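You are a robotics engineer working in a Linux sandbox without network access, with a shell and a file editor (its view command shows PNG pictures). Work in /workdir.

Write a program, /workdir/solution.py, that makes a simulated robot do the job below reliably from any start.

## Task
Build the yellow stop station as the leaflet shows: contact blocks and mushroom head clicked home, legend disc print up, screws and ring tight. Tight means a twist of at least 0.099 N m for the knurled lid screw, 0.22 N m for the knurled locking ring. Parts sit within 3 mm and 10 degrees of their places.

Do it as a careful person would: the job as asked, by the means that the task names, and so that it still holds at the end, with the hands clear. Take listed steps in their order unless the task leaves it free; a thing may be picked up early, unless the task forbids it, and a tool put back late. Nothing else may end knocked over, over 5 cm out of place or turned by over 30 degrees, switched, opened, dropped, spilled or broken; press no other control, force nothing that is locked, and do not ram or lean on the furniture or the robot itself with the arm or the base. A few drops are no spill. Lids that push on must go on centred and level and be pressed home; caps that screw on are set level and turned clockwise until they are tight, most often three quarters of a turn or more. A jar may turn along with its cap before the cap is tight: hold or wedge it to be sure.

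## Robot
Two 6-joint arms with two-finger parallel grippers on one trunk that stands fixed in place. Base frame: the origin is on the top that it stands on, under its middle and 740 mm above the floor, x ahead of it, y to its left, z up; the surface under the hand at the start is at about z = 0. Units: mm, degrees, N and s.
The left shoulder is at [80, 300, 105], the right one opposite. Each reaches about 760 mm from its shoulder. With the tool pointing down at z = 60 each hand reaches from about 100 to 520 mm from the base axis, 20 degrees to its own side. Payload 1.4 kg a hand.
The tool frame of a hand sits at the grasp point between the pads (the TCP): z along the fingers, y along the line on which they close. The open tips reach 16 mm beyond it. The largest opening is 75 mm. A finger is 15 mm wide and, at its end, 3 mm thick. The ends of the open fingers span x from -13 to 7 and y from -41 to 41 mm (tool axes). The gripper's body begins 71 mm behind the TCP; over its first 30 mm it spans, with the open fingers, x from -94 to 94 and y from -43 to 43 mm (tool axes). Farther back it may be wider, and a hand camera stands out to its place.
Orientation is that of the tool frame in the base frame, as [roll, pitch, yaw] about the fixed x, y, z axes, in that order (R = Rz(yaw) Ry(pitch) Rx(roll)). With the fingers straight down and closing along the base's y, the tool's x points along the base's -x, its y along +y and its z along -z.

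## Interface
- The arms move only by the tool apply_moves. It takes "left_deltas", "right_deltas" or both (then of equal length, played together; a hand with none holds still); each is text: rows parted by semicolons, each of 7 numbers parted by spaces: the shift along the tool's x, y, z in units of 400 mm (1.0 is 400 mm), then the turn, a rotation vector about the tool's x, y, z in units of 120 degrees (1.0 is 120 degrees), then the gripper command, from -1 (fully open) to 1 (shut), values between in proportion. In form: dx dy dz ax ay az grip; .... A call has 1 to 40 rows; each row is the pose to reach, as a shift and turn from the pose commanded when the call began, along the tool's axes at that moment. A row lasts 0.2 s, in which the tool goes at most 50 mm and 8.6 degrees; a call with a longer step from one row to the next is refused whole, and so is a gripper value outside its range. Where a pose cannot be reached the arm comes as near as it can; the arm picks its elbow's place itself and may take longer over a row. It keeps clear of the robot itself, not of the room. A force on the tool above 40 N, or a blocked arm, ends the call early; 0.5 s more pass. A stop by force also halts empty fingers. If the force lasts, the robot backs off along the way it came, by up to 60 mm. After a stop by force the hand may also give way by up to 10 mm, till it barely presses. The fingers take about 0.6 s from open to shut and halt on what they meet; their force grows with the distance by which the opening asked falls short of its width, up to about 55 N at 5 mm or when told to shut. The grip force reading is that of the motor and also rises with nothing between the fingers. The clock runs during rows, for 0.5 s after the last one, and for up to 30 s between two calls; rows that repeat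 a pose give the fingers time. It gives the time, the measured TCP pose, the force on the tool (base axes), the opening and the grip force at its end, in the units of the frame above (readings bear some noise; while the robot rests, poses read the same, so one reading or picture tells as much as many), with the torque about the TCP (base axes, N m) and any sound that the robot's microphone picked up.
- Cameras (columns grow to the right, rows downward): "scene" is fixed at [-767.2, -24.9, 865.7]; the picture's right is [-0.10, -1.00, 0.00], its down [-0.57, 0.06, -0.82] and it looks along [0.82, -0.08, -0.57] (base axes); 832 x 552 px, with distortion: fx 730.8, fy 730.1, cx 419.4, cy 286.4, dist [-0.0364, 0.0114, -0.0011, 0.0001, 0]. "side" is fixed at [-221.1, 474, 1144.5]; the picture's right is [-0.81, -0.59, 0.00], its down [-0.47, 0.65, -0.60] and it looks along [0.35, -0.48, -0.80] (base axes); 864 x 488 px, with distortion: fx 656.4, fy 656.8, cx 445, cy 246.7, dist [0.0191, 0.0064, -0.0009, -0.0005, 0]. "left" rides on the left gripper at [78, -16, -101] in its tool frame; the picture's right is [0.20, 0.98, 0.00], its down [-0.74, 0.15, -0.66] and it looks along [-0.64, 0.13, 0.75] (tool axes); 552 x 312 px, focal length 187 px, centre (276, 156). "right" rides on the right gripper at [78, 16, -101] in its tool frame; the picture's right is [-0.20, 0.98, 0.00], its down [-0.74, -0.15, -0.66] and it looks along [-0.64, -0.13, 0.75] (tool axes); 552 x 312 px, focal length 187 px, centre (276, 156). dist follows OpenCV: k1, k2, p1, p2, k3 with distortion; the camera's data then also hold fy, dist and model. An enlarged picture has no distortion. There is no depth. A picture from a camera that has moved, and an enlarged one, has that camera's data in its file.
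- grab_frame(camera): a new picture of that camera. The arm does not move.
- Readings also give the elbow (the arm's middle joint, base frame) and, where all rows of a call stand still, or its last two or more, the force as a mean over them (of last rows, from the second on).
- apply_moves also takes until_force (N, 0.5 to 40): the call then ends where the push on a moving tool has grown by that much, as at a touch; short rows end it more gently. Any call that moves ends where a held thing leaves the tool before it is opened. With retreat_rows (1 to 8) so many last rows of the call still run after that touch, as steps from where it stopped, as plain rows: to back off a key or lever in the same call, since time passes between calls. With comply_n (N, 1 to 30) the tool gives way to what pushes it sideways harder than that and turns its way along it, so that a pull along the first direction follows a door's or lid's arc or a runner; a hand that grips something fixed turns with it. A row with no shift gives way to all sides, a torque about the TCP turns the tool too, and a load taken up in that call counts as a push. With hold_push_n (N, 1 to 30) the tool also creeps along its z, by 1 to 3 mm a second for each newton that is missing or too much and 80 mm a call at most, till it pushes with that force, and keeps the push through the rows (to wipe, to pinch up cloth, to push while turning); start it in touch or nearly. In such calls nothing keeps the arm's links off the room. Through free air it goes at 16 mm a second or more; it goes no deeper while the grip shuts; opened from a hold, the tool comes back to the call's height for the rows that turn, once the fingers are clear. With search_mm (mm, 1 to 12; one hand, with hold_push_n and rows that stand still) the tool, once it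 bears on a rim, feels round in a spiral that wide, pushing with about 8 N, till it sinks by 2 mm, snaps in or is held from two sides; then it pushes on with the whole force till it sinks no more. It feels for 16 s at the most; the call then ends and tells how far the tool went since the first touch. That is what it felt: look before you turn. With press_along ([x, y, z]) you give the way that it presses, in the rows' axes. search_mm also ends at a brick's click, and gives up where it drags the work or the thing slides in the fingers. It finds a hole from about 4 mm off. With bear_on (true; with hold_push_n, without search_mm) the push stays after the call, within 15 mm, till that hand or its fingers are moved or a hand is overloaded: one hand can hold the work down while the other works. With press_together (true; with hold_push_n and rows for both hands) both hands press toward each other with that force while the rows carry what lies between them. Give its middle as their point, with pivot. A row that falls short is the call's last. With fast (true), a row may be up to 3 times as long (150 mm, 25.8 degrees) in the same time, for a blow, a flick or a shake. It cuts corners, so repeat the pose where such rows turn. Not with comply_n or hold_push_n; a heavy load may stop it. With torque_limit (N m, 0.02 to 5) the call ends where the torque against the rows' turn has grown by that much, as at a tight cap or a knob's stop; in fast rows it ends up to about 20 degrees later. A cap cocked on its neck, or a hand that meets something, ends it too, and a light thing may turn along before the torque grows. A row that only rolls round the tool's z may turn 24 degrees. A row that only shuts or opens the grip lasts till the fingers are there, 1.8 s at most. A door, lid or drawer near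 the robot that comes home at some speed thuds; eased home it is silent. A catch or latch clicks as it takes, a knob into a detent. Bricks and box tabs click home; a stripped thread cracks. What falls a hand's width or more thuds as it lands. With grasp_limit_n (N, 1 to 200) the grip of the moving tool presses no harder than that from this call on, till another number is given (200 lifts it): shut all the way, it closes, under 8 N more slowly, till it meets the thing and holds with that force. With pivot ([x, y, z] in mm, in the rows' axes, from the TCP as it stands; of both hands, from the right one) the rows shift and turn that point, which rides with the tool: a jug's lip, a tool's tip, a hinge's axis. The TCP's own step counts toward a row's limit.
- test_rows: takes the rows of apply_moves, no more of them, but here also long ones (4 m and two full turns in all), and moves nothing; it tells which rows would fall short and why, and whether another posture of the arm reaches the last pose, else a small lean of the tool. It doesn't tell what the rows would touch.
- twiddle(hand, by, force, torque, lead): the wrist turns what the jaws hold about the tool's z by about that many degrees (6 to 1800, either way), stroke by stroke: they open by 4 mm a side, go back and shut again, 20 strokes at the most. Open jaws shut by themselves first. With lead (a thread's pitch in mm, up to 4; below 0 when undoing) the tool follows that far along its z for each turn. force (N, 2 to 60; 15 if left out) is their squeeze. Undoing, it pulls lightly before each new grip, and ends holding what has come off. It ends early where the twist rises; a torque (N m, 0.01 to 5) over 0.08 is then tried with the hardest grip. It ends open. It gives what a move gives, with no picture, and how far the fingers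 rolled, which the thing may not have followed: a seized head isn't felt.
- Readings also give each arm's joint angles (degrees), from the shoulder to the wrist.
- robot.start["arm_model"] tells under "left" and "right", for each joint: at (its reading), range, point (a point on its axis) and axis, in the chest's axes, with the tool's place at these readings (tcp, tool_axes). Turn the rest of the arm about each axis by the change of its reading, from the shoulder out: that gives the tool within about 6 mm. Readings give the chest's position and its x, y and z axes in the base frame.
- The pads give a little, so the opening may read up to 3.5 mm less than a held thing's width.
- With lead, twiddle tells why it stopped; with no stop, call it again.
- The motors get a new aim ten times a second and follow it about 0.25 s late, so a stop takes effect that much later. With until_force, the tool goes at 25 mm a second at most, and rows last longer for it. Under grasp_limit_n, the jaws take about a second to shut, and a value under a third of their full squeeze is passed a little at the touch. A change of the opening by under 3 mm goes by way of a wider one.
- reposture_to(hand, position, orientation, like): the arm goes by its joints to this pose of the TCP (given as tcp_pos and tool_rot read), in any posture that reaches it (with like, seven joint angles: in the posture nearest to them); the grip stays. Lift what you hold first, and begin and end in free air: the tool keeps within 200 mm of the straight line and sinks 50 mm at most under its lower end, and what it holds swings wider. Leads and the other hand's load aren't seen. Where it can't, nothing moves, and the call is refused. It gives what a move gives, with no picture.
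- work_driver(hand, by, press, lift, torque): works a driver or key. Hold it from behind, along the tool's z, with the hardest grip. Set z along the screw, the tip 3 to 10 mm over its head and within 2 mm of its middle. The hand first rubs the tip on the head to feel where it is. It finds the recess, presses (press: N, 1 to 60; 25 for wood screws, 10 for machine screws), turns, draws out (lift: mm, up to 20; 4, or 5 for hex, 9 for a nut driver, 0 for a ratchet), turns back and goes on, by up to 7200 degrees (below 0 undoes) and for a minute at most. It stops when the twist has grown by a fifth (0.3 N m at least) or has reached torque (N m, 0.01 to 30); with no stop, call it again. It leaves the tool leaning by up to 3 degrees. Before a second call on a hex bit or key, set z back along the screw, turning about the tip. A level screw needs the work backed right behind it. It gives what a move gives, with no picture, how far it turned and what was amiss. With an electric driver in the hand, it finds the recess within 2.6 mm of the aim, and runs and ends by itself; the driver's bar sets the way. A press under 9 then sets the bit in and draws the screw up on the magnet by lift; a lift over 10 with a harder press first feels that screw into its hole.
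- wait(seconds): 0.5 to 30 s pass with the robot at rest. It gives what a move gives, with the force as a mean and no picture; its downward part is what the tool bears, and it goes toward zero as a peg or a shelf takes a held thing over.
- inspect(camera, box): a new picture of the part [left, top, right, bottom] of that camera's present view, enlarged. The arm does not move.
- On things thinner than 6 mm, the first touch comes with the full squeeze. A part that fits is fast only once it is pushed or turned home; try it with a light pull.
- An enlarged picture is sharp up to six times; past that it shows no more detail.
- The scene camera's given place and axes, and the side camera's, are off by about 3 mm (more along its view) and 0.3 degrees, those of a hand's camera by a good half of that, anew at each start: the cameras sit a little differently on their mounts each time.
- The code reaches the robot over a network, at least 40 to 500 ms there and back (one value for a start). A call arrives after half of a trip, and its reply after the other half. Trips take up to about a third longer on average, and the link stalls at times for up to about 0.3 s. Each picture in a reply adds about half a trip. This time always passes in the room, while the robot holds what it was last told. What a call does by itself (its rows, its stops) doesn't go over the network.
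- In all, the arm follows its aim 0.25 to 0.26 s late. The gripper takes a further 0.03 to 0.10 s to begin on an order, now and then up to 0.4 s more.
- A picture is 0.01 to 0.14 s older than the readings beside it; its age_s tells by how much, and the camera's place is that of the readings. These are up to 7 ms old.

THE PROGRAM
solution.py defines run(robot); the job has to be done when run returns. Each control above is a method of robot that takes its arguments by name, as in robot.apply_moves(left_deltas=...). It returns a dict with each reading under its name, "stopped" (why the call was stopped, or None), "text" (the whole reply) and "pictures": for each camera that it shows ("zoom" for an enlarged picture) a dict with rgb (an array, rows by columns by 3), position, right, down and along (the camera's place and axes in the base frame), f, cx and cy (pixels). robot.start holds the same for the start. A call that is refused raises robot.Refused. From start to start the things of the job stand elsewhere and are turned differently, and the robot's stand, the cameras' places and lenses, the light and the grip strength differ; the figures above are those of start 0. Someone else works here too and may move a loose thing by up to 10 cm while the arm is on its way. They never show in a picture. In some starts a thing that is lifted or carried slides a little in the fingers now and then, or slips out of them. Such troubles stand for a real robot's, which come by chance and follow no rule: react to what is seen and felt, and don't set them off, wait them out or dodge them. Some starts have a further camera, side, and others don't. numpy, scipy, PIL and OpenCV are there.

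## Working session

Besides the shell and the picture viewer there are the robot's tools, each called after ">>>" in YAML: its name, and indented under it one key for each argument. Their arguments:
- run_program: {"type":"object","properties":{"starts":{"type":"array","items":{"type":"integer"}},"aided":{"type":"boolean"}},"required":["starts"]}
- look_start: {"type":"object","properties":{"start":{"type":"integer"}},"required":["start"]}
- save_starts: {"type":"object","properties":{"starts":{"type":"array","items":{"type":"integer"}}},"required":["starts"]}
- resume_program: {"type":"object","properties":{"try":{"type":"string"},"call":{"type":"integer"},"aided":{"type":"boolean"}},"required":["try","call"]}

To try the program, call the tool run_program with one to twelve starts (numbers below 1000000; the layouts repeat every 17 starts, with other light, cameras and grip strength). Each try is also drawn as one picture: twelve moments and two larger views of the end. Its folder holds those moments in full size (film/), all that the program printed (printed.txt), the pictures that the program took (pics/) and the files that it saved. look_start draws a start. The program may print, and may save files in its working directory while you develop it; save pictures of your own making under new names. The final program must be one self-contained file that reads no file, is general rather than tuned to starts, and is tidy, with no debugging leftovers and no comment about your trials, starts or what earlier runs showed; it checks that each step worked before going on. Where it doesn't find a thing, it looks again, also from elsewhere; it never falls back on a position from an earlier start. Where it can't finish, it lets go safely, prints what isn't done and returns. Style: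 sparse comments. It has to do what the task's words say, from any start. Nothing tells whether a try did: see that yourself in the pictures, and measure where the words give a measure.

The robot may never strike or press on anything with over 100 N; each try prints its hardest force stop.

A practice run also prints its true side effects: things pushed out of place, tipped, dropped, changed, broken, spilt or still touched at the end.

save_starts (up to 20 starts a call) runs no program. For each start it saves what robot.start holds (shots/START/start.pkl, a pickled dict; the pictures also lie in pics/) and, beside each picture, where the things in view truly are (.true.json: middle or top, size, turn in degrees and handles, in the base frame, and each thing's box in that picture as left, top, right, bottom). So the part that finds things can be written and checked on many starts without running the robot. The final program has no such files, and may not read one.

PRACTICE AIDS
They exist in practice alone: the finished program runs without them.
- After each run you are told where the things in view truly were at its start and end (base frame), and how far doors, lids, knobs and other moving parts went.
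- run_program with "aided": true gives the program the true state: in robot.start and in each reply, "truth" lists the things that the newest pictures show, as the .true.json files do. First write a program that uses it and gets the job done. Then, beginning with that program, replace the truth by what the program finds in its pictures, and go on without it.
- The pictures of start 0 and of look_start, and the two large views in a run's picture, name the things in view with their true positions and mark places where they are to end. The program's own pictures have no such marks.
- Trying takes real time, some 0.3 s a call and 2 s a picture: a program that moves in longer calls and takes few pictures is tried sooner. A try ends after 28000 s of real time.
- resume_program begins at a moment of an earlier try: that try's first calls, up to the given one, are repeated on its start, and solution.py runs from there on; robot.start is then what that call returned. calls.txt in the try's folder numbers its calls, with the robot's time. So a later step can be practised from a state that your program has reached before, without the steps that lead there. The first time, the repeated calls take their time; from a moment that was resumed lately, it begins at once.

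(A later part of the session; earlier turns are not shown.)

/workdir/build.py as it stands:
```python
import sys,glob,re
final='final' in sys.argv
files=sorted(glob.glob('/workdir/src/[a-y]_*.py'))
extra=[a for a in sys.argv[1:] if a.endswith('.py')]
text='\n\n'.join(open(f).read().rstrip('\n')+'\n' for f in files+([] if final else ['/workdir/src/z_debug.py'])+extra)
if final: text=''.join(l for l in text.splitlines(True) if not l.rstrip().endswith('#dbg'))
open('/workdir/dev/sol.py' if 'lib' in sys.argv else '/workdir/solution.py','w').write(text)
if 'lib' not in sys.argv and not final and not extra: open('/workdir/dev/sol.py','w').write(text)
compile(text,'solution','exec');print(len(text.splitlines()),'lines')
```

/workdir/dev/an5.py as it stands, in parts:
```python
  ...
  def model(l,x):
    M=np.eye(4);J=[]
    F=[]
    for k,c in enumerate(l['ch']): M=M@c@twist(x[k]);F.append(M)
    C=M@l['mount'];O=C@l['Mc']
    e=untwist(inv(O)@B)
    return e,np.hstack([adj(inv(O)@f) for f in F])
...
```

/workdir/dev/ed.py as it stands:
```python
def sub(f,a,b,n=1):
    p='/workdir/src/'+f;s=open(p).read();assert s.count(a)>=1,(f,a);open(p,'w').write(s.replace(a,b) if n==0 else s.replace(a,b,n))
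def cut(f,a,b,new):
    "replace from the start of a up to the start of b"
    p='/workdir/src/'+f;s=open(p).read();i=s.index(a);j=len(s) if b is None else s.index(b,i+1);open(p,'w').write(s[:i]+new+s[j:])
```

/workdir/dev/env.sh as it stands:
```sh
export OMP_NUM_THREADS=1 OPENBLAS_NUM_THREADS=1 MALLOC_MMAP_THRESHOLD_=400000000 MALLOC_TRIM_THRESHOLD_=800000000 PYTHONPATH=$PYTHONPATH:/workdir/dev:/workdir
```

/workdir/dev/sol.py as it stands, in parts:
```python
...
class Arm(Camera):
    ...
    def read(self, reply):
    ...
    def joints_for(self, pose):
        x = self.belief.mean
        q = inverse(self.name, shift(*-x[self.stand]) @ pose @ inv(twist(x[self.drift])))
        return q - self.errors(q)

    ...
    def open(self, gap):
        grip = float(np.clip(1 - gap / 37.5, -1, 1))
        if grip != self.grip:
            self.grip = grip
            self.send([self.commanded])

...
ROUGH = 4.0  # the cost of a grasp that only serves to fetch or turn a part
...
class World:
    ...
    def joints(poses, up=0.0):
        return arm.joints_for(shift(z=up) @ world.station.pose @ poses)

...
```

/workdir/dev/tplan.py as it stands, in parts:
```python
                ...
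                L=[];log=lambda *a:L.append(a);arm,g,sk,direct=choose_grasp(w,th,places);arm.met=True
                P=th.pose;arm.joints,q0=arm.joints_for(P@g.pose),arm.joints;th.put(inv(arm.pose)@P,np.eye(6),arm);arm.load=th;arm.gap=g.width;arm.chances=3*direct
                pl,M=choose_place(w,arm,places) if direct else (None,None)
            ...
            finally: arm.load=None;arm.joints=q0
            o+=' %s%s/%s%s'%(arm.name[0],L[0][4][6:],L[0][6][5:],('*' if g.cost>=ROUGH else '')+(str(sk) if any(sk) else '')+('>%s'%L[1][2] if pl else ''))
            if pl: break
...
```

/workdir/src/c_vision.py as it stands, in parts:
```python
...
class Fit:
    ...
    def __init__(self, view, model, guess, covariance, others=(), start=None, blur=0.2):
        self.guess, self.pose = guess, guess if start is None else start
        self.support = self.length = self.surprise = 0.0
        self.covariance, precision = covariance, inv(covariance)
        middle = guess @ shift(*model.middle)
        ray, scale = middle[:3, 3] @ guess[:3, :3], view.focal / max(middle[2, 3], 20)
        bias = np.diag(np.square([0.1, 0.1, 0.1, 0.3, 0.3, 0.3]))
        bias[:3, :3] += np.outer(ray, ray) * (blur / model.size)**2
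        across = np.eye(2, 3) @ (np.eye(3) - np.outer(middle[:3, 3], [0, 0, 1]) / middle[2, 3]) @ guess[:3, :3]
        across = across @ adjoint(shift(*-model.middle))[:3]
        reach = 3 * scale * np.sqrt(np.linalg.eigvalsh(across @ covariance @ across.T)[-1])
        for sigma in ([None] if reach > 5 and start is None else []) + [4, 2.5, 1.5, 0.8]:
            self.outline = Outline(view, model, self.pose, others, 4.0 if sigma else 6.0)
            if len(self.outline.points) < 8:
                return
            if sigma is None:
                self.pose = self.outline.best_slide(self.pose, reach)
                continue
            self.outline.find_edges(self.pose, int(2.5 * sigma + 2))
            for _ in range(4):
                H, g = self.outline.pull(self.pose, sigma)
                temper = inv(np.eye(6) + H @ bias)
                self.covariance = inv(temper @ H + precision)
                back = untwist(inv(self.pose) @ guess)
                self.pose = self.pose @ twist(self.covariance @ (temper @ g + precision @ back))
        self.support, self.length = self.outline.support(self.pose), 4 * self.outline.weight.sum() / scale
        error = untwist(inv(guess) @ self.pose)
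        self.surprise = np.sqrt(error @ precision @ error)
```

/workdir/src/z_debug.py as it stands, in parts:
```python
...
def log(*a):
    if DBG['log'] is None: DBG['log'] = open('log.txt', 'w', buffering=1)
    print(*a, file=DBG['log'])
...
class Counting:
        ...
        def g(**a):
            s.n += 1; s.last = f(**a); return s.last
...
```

```bash
cd /workdir && . dev/env.sh && nproc && python3 - <<'EOF'
from ed import *
sub('c_vision.py', "(blur / model.size)**2", "(blur / min(model.size, 50))**2")
s=open('dev/tplan.py').read()
s=s.replace("P=th.pose;arm.joints,q0=arm.joints_for(P@g.pose),arm.joints;","P=th.pose;arm.joints,q0=arm.joints_for(P@g.pose),arm.joints;el=arm.joints[2];")
s=s.replace("('*' if g.cost>=ROUGH else '')","('e%.0f'%el if el<45 else '')+('*' if g.cost>=ROUGH else '')")
open('dev/tplan.py','w').write(s)
EOF
python3 build.py; touch dev/dump; (for l in "0 1 2 3 4" "5 6 7 8" "9 10 11 12" "13 14 15 16"; do python3 dev/tplan.py $l > "/tmp/plan_${l%% *}.txt" 2>&1 & done; wait); cat /tmp/plan_0.txt /tmp/plan_5.txt /tmp/plan_9.txt /tmp/plan_13.txt | sed 's/red b\|green\|gromm\|legen\|mushr//g' | cut -c1-420
```

```text
1
2223 lines
== layout 0 [ 303. -132.]
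    r4.1/12>4.0 |  r3.6/12>3.4 |  r4.4/12>4.0 |  r3.7/12>3.4 |  r11.1/-25 r3.7/12>3.6 | lid r3.2/12>3.2 | screw r12.7/-12 r5.4/-35>4.0 st246/0 | screw r12.0/12 r5.4/-35>4.0 st249/0 |  r3.7/22>3.6 | ring r3.8/12>3.4 st249/0 |  r3.2/12>3.2 78s
== layout 1 [ 392. -185.]
    r5.2/22>4.7 |  r4.2/12>4.1 |  r4.9/12>4.7 |  r7.0/22e44>4.4 |  r4.3/12>4.3 | lid r4.1/22>4.0 | screw r12.2/0 r5.9/-35>4.5 st243/0 | screw r22.6/-25 r5.9/-35>4.5 st246/0 |  r5.9/22e44>4.1 | ring r4.3/12>4.0 st246/0 |  r3.8/12>3.7 73s
== layout 2 [ 330. -224.]
    r4.0/12>4.0 |  r3.4/12>3.3 |  r4.0/12>3.9 |  r3.3/12>3.3 |  r3.7/12>3.5 | lid r3.2/12>3.1 | screw r11.3/12 r5.3/-35>3.9 st249/0 | screw r11.7/12 r5.2/-35>3.9 st249/0 |  r3.8/22>3.5 | ring r11.0/32 r3.6/12>3.3 st246/0 |  r4.2/0>4.0 77s
== layout 3 [ 380. -214.]
    r4.6/12>4.4 |  r3.8/12>3.8 |  r4.5/12>4.4 |  r3.8/12>3.7 |  r4.2/12>4.0 | lid r3.6/12>3.5 | screw r6.6/-35>4.3 st246/0 | screw r12.5/12 r5.7/-35>4.3 st246/0 |  r4.3/22>3.9 | ring r11.2/32 r4.1/12>3.8 st246/0 |  r3.9/12>3.5 35s
== layout 4 [ 367. -121.]
    r4.8/12>4.6 |  r4.0/12>4.0 |  r4.7/12>4.6 |  r4.0/12>4.0 |  r4.5/12>4.2 | lid r3.8/12>3.7 | screw r11.9/12 r5.9/-35>4.5 st243/0 | screw r6.0/-35>4.5 st243/0 |  r5.3/22>4.1 | ring r5.5/22>5.1 st243/0 |  r3.8/12>3.8 16s
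== layout 5 [ 369. -103.]
    r4.7/12>4.7 |  r4.3/12>4.1 |  r4.7/12>4.7 |  r4.1/12>4.1 |  r14.5/-12* r4.3/12>4.3 | lid r3.9/12>3.9 | screw r12.5/12 r6.2/-35>4.7 st246/0 | screw r6.3/-35>4.7 st243/0 |  r6.7/32>6.5 | ring r7.4/22e43>5.2 st243/0 |  r3.9/12>3.9 44s
== layout 6 [ 282. -148.]
    r12.5/-25 r4.4/12>4.1 |  l11.0/32>8.1 |  r4.4/12>4.0 |  r3.3/12>3.3 |  l9.8/40 r3.5/12>3.4 | lid r3.0/12>2.9 | screw r11.9/22 r5.2/-35>3.8 st246/0 | screw r24.8/32e41(25, 0) r5.5/-35>3.8 st249/0 |  r3.1/12>3.1 | ring r3.5/12>3.2 st249/0 |  r3.0/12>2.9 129s
== layout 7 [ 329. -306.]
    r4.0/12>3.8 |  r3.4/12>3.1 |  r3.9/12>3.8 |  r3.2/12>3.1 |  r3.4/12>3.3 | lid r3.1/12>3.0 | screw r12.3/22 r5.3/-35>3.8 st246/0 | screw r13.2/32 r5.3/-35>3.8 st252/0 |  r5.8/32>5.5 | ring r4.7/22>4.3 st249/0 |  r2.9/12>2.9 63s
== layout 8 [282.  74.]
    l4.6/12>4.5 |  l3.9/12>3.9 |  l4.6/12>4.5 |  l4.0/12>3.8 |  l4.0/12>4.0 | lid r6.9/12>4.8 | screw r8.3/-35>5.3 st243/0 | screw r11.6/12 r6.7/-35>5.3 st246/0 |  r5.0/22>4.9 | ring r5.6/12>5.2 st246/0 |  l3.4/12>3.4 25s
== layout 9 [305.  83.]
    l4.6/12>4.5 |  l4.0/12>3.9 |  l11.0/-12 l4.6/12>4.5 |  l4.3/12>3.8 |  l4.4/12>4.1 | lid l6.8/32>6.1 | screw l12.4/0 l5.7/-35>4.3 st243/0 | screw l13.0/22 l6.7/-35>4.3 st249/0 |  l6.8/32>6.1 | ring l4.6/12>3.7 st246/0 |  l3.6/12>3.5 73s
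== layout 10 [ 400. -129.]
    r5.0/12>5.0 |  r4.5/12>4.3 |  r5.2/12>5.0 |  r4.3/12>4.3 |  r4.6/12>4.5 | lid r4.0/12>4.0 | screw r6.3/-35>4.8 st243/0 | screw r13.9/32 r6.2/-35>4.8 st243/0 |  r7.1/32>6.8 | ring r4.6/12>4.3 st243/0 |  r4.1/12>4.1 41s
== layout 11 [ 403. -191.]
    r5.5/0>5.4 |  r4.5/12>4.2 |  r6.2/0>5.6 |  r4.3/12>4.1 |  r4.4/12>4.4 | lid r3.9/12>3.9 | screw r12.2/-12 r5.9/-35>4.6 st243/0 | screw r13.1/22 r6.0/-35>4.6 st246/0 |  r6.7/32>6.4 | ring r4.4/12>4.1 st243/0 |  r3.9/12>3.8 68s
== layout 12 [ 288. -193.]
    r3.9/12>3.9 |  r3.3/12>3.2 |  r4.3/22>3.7 |  r3.1/12>3.1 |  r3.4/12>3.4 | lid r2.9/12>2.8 | screw r16.8/12(15, 0) r5.1/-35>3.6 st249/0 | screw r5.2/-35>3.8 st252/0 |  r3.1/12>2.9 | ring r3.4/12>3.0 st249/0 |  r2.8/12>2.8 45s
== layout 13 [ 361. -163.]
    r4.5/12>4.4 |  r3.8/12>3.7 |  r4.4/12>4.4 |  r3.8/12>3.7 |  r4.2/12>3.9 | lid r3.5/12>3.5 | screw r11.6/12 r5.7/-35>4.3 st246/0 | screw r14.5/46 r5.9/-35>4.3 st246/0 |  r6.4/32>6.2 | ring r4.3/12>3.8 st246/0 |  r3.5/12>3.5 62s
== layout 14 [ 259. -305.]
    r3.4/12>3.3 |  r2.7/12>2.6 |  r3.3/12>3.2 |  r2.7/12>2.5 |  r3.3/12>2.9 | lid r2.3/12>2.3 | screw r10.8/12 r4.9/-35>3.5 st255/0 | screw r13.1/40 r5.2/-35>3.7 st255/0 |  r2.8/12>2.6 | ring r3.0/12>2.6 st255/0 |  r2.4/12>2.3 66s
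== layout 15 [ 378. -187.]
    r5.1/12>4.6 |  r4.6/12>4.0 |  r4.7/12>4.6 |  r4.0/12>3.9 |  r4.9/22>4.3 | lid r3.7/12>3.6 | screw r11.9/12 r5.8/-35>4.4 st243/0 | screw r32.2/-25* r6.0/-35>4.4 st246/0 |  r4.3/22>4.0 | ring r4.5/12>3.8 st246/0 |  r3.6/12>3.6 65s
== layout 16 [ 371. -143.]
    r4.8/12>4.6 |  r4.0/12>4.0 |  r4.7/12>4.6 |  r4.2/12>3.9 |  r4.7/12>4.2 | lid r3.8/12>3.7 | screw r11.7/12 r5.9/-35>4.5 st243/0 | screw r12.1/12 r5.9/-35>4.5 st246/0 |  r6.8/32>6.5 | ring r11.6/32 r4.3/12>3.9 st243/0 |  r3.7/12>3.7 66s
```

>>> run_program:
  starts: [1114,1111,1107]
  aided: true

```text
start 1114: the program ran to its end; ended at 1359 s after 728 calls; force stops 0; side effects: none; picture: runs/041_start1114/film.png
truly, at the start (base frame, mm): stop station base middle [305.0, 83.0, 24.0], turned 73.0 degrees; cable grommet middle [451.0, 148.0, 10.0], turned 71.0 degrees; cable grommet middle [204.0, 317.0, 10.0], turned -145.0 degrees; stop station lid middle [321.0, -208.0, 30.0], turned -87.0 degrees; legend disc middle [453.0, -119.0, 31.0], turned -85.0 degrees; contact block middle [204.0, 253.0, 22.0], turned 163.0 degrees; contact block middle [288.0, 380.0, 22.0], turned 149.0 degrees; contact block middle [186.0, -1.0, 22.0], turned -28.0 degrees; knurled lid screw middle [440.0, 106.0, 8.0], turned -76.0 degrees; knurled lid screw middle [155.0, -189.0, 8.0], turned -28.0 degrees; knurled locking ring middle [343.0, -96.0, 5.0], turned 64.0 degrees; mushroom head middle [176.0, 378.0, 11.0], turned 47.0 degrees; screw holder middle [448.0, -74.0, 18.0], turned -85.0 degrees; stop station leaflet middle [610.0, 84.0, 133.0], turned -89.0 degrees
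truly, at the end (base frame, mm): stop station base middle [305.0, 83.0, 24.0], turned 73.0 degrees; cable grommet middle [294.0, 50.0, 32.0], turned 73.0 degrees; cable grommet middle [315.0, 117.0, 32.0], turned -107.0 degrees; stop station lid middle [305.0, 84.0, 73.0], turned -107.0 degrees; legend disc middle [305.0, 84.0, 78.0], turned -57.0 degrees; contact block middle [300.0, 67.0, 35.0], turned 74.0 degrees; contact block middle [305.0, 83.0, 35.0], turned 74.0 degrees; contact block middle [310.0, 100.0, 35.0], turned -107.0 degrees; knurled lid screw middle [322.0, 49.0, 67.0], turned 8.0 degrees; knurled lid screw middle [287.0, 118.0, 67.0], turned 42.0 degrees; knurled locking ring middle [305.0, 84.0, 84.0], turned 66.0 degrees; mushroom head middle [305.0, 84.0, 104.0], turned -75.0 degrees; screw holder middle [448.0, -74.0, 18.0], turned -85.0 degrees
the green block doesn't go in; trying again
the red block was not grasped; trying again

start 1111: the program ran to its end; ended at 1583 s after 710 calls; force stops 0; side effects: none; picture: runs/041_start1111/film.png
truly, at the start (base frame, mm): stop station base middle [282.0, -148.0, 24.0], turned -47.0 degrees; cable grommet middle [426.0, -131.0, 10.0], turned -138.0 degrees; cable grommet middle [73.0, 40.0, 10.0], turned -117.0 degrees; stop station lid middle [370.0, -382.0, 30.0], turned 141.0 degrees; legend disc middle [489.0, -288.0, 31.0], turned -54.0 degrees; contact block middle [140.0, -12.0, 22.0], turned 168.0 degrees; contact block middle [126.0, -217.0, 22.0], turned -128.0 degrees; contact block middle [168.0, -300.0, 22.0], turned -10.0 degrees; knurled lid screw middle [565.0, -245.0, 8.0], turned -116.0 degrees; knurled lid screw middle [655.0, -213.0,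 8.0], turned 44.0 degrees; knurled locking ring middle [288.0, -296.0, 5.0], turned -63.0 degrees; mushroom head middle [104.0, -117.0, 11.0], turned -147.0 degrees; screw holder middle [462.0, -252.0, 18.0], turned -54.0 degrees; stop station leaflet middle [493.0, 14.0, 133.0], turned -46.0 degrees
truly, at the end (base frame, mm): stop station base middle [282.0, -149.0, 24.0], turned -47.0 degrees; cable grommet middle [306.0, -175.0, 32.0], turned 133.0 degrees; cable grommet middle [258.0, -123.0, 32.0], turned -48.0 degrees; stop station lid middle [281.0, -149.0, 73.0], turned 133.0 degrees; legend disc middle [281.0, -149.0, 78.0], turned -12.0 degrees; contact block middle [293.0, -161.0, 35.0], turned -47.0 degrees; contact block middle [282.0, -149.0, 35.0], turned -47.0 degrees; contact block middle [270.0, -137.0, 35.0], turned -47.0 degrees; knurled lid screw middle [320.0, -151.0, 67.0], turned 103.0 degrees; knurled lid screw middle [243.0, -147.0, 67.0], turned 53.0 degrees; knurled locking ring middle [281.0, -149.0, 84.0], turned -49.0 degrees; mushroom head middle [282.0, -149.0, 104.0], turned -164.0 degrees; screw holder middle [462.0, -252.0, 18.0], turned -54.0 degrees; stop station leaflet middle [493.0, 14.0, 133.0], turned -46.0 degrees

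start 1107: the program ran to its end; ended at 1076 s after 674 calls; force stops 0; side effects: none; picture: runs/041_start1107/film.png
truly, at the start (base frame, mm): stop station base middle [330.0, -224.0, 24.0], turned -124.0 degrees; cable grommet middle [426.0, -382.0, 10.0], turned -119.0 degrees; cable grommet middle [281.0, -94.0, 10.0], turned -173.0 degrees; stop station lid middle [202.0, -393.0, 30.0], turned -73.0 degrees; legend disc middle [576.0, -313.0, 31.0], turned -31.0 degrees; contact block middle [217.0, -32.0, 22.0], turned -173.0 degrees; contact block middle [113.0, -76.0, 22.0], turned -55.0 degrees; contact block middle [183.0, -122.0, 22.0], turned -115.0 degrees; knurled lid screw middle [240.0, -154.0, 8.0], turned 156.0 degrees; knurled lid screw middle [453.0, -477.0, 8.0], turned 23.0 degrees; knurled locking ring middle [617.0, -460.0, 5.0], turned -3.0 degrees; mushroom head middle [157.0, -244.0, 11.0], turned -30.0 degrees; stop station leaflet middle [471.0, 21.0, 133.0], turned -41.0 degrees
truly, at the end (base frame, mm): stop station base middle [329.0, -224.0, 24.0], turned -124.0 degrees; cable grommet middle [310.0, -254.0, 32.0], turned -124.0 degrees; cable grommet middle [349.0, -195.0, 32.0], turned -124.0 degrees; stop station lid middle [329.0, -224.0, 73.0], turned 55.0 degrees; legend disc middle [329.0, -224.0, 78.0], turned 15.0 degrees; contact block middle [339.0, -210.0, 35.0], turned -124.0 degrees; contact block middle [329.0, -224.0, 35.0], turned -125.0 degrees; contact block middle [320.0, -238.0, 35.0], turned -124.0 degrees; knurled lid screw middle [336.0, -263.0, 67.0], turned 84.0 degrees; knurled lid screw middle [323.0, -186.0, 67.0], turned 71.0 degrees; knurled locking ring middle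 [329.0, -224.0, 84.0], turned -3.0 degrees; mushroom head middle [330.0, -224.0, 104.0], turned 12.0 degrees; stop station leaflet middle [471.0, 21.0, 133.0], turned -41.0 degrees; screw holder middle [538.0, -290.0, 18.0], turned -31.0 degrees
```

```bash
cd /workdir; cat > dev/S.sh <<'EOF'
#!/bin/bash
# S.sh start : events only
d=$(ls -d /workdir/runs/*_start$1 | tail -1)
grep 'TROUBLE\|SOUND\|lowered\|  table\|STOP.*force\|BAD\|held.*LOOSE\|END\|CRASH\|wring\|  height' $d/log.txt | sed 's/stopped in row//; s/  */ /g; s/\[ /[/g' | cut -c1-${2:-120}
EOF
chmod +x dev/S.sh; dev/S.sh 1114 | grep -v wring
```

```text
 fit026 left red block(held) ok LOOSE s=0.76 z=0.5 len=184 [1.53 -0.3 0.04 -0.48 -1.86 0.16] ERR -1.3 4.4 0.4 tilt 1.7/1
 SOUND left 107.1 ['heard: snap']
 fit036 left red block(held) ok LOOSE s=0.84 z=1.1 len=134 [-3.05 -0.33 0.97 -0.52 5.08 0.89] ERR -1.3 4.6 2.0 tilt 4.7/
 lowered 0 [-2.05 -0.63 1.35 -0.29 4.74 1.03] True
 fit041 left green block(held) ok LOOSE s=0.76 z=1.3 len=174 [-0.5 1.07 -0.62 1.58 0.39 -0.87] ERR -1.8 4.1 1.2 tilt 1.4
 fit045 left green block(held) ok LOOSE s=0.77 z=0.9 len=115 [-3.26 -0.44 0.62 -0.69 4.74 -0.1 ] ERR 0.7 3.2 1.4 tilt 4.
 lowered 0 [-3.46 0.98 4.23 0.24 1.07 0.19] False
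 lowered 0 [-1.93 0.63 5.6 -0.33 0.52 0.04] False
 lowered 0 [-0.27 -0.74 7.02 -0.57 0.57 0.31] False
 lowered 0 [-3.25 1.13 0.65 0.06 0.9 -0.64] False
 lowered 0 [-0.29 -0.02 6.7 -0.11 0.45 0.25] False
TROUBLE the green block doesn't go in t=239
 fit075 left green block(held) ok LOOSE s=0.75 z=1.0 len=182 [4.4 0.19 -0.16 0.24 -6.08 0.12] ERR -1.5 4.0 1.6 tilt 5.9/
 SOUND left 269.1 ['heard: snap']
 lowered 0 [1.24 1.24 1.28 0.07 -0.04 -0.27] True
TROUBLE the red block was not grasped t=293
 fit100 left red block(held) ok LOOSE s=0.83 z=0.3 len=180 [0.9 0.01 -0.36 -0.04 -1.22 0.06] ERR -1.2 4.5 0.9 tilt 1.2/1
 fit106 left red block(held) ok LOOSE s=0.82 z=1.3 len=131 [-0.35 0.96 -0.15 1.25 0.45 -1.38] ERR -1.1 3.8 1.0 tilt 1.8/
 SOUND left 399.3 ['heard: snap']
 lowered 0 [0.25 1.18 -0.13 0.04 0.63 -0.6 ] True
 SOUND left 402.8 ['heard: pop']
 SOUND left 444.3 ['heard: snap']
 lowered 11.5 [0.49 -0.09 11.88 -0.13 -0.1 0.01] False
 height grommet 0.76 [0.38 0.1 1.15 -0.61 1.11 0.04]
 height grommet 0.79 [0.07 0.08 0.1 -0.56 0.34 -0.12]
 lowered 11.5 [0.12 -0.51 10.7 0.03 0.02 -0.08] False
 height grommet 0.89 [0.03 -0.16 0.24 0.41 0.31 0.03]
 height grommet 0.85 [-0.33 -0.14 1.27 0.51 -0.37 0. ]
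 fit155 left lid(held) ok LOOSE s=0.70 z=0.4 len=360 [0.48 0.09 0.25 -0.32 0.26 -0.29] ERR 1.2 4.0 0.7 tilt 0.6/0 DEPTH 
 fit159 left lid(held) ok LOOSE s=0.71 z=0.5 len=359 [0.39 0.49 0.01 0.14 -0.07 0.42] ERR 0.6 3.8 0.2 tilt 0.3/0 DEPTH 1
 lowered 0 [0.53 0.62 -0.26 -0.02 -0.29 -0.03] False
 table 3 -0.7868587440039327
 table 3 -1.4966313076553348
 fit179 left screw(held) ok LOOSE s=0.87 z=0.4 len=110 [-0.29 -0.02 -0.73 -0.39 1.18 -0. ] ERR 2.9 3.0 0.2 tilt 1.3/2 DE
 fit183 left screw(held) ok LOOSE s=0.86 z=0.6 len=103 [1.55 0.15 0.34 0.27 -1.94 -0. ] ERR 4.3 2.7 0.2 tilt 2.1/5 DEPTH
 lowered 25.6 [-0.52 -2.19 25.87 -0.05 -0.07 0.09] False
 lowered 14 [-0.56 -2.49 11.63 -0.05 -0.27 0.49] False
 height screw 0.66 [0.02 0.2 3.66 0.57 0.43 -0.01]
 height screw 0.79 [-1.15 -0.14 2.31 -0.36 -0.26 0.02]
 table 3 1.4767003909823515
 fit206 left screw(held) ok LOOSE s=0.76 z=1.5 len=85 [3.64 -0.08 -0.59 0.25 -7.78 -0. ] ERR -0.9 3.8 2.7 tilt 82.6/83 D
 table 3 2.040903392884834
 fit218 left screw(held) BAD s=0.58 z=0.2 len=96 [0.03 0.01 0.01 -0.01 0.16 -0. ] ERR 5.9 0.8 0.7 tilt 0.8/1 DEPTH 143 +
 lowered 25.6 [0.07 -2.13 27.29 -0.57 0.15 0.18] False
 lowered 14 [-0.07 -2.81 14.41 0.49 -0.36 0.1 ] False
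 height screw 0.62 [-0.18 1.14 1.57 2.11 -0.78 0.04]
 height screw 0.87 [-0.15 0.99 6.37 -0.9 0.17 0.02]
 fit251 left legend disc(held) ok LOOSE s=0.89 z=0.4 len=129 [0.07 -0.27 -0.36 -0.51 -0.17 0. ] ERR 6.0 -0.3 -0.0 tilt 1
 lowered 7.5 [-0.55 -0.43 7.53 -0.13 0.1 -0.04] False
 height legend disc 0.92 [-0.16 0.14 1.89 1.49 0.51 -0.01]
 table 3 -0.8290476024913112
 fit260 left ring(held) ok LOOSE s=0.62 z=0.8 len=103 [-0.74 1.4 -0.29 4.36 2.22 0. ] ERR 5.5 2.4 -0.6 tilt 4.4/1 DEPTH 
 fit264 left ring(held) BAD s=0.42 z=0.4 len=107 [-0.02 0.02 0.13 -0.3 -0.19 0. ] ERR 5.2 2.0 -0.6 tilt 0.7/5 DEPTH 142 
 lowered 9.5 [0.03 0.38 10.98 0.12 0.05 0.14] False
 lowered 9.5 [-0.17 0.2 10.89 0.12 0.27 -0.01] False
 height ring 0.46 [0.85 -0.5 7.99 1.13 0.96 0.06]
 SOUND left 1347.1 ['heard: snap']
 lowered 0 [-0.33 -0.02 0.37 -0.28 0.55 -0.03] True
END 11 t=1359 cpu 175 rss 202
```

```bash
cd /workdir; ls; ls dev; ls runs | tail -20; wc -l src/*.py
```

```text
build.py
dev
mont.py
old
pics
runs
shots
show.py
solution.py
src
start0
L.sh
S.sh
__pycache__
an1.py
an2.py
an3.py
an4.py
an5.py
an6.py
an7.py
cal.py
cal2.py
cal3.py
cal4.py
crop.py
dump
ed.py
eng.py
env.sh
kin.py
lay.py
layouts.pkl
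mklay.py
mon.sh
mv.py
noside
old_job.py
pic.py
resume.txt
shapes.py
sol.py
stub.py
t1.py
t2.py
tleaf.py
tmap.py
tplan.py
tsweep.py
vlog.py
x1.py
x2.py
x20.py
x21.py
x22.py
x23.py
x24.py
x25.py
x26.py
x27.py
x3.py
x4.py
x5.py
034_start1043
034_start1052
034_start1069
034_start1086
035_start1043
036_start1107
036_start1111
036_start1113
036_start1114
036_start1116
036_start1119
036_start1120
036_start1121
037_start1120
038_start1107
039_start1107
040_start1116
041_start1107
041_start1111
041_start1114
   108 src/a_geometry.py
   145 src/b_shapes.py
   167 src/c_vision.py
   196 src/d_world.py
   211 src/e_arm.py
   130 src/f_kinds.py
   247 src/g_planning.py
   240 src/h_search.py
   176 src/i_survey.py
   175 src/j_handling.py
   293 src/k_job.py
   113 src/z_debug.py
  2201 total
## Full program (src a..k), run() in k_job.py has #dbg scaffolding (final must restore `world = World(robot)`, `insist(world, survey)`). dev/noside file => even starts drop the side cam
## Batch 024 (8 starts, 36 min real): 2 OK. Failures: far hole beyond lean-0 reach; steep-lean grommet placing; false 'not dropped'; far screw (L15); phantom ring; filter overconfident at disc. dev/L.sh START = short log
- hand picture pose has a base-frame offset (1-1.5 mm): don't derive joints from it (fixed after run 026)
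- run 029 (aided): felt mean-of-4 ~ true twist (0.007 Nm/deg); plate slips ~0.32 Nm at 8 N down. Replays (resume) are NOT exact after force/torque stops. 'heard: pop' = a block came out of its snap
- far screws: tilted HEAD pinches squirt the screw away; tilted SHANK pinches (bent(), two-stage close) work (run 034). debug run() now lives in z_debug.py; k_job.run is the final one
```

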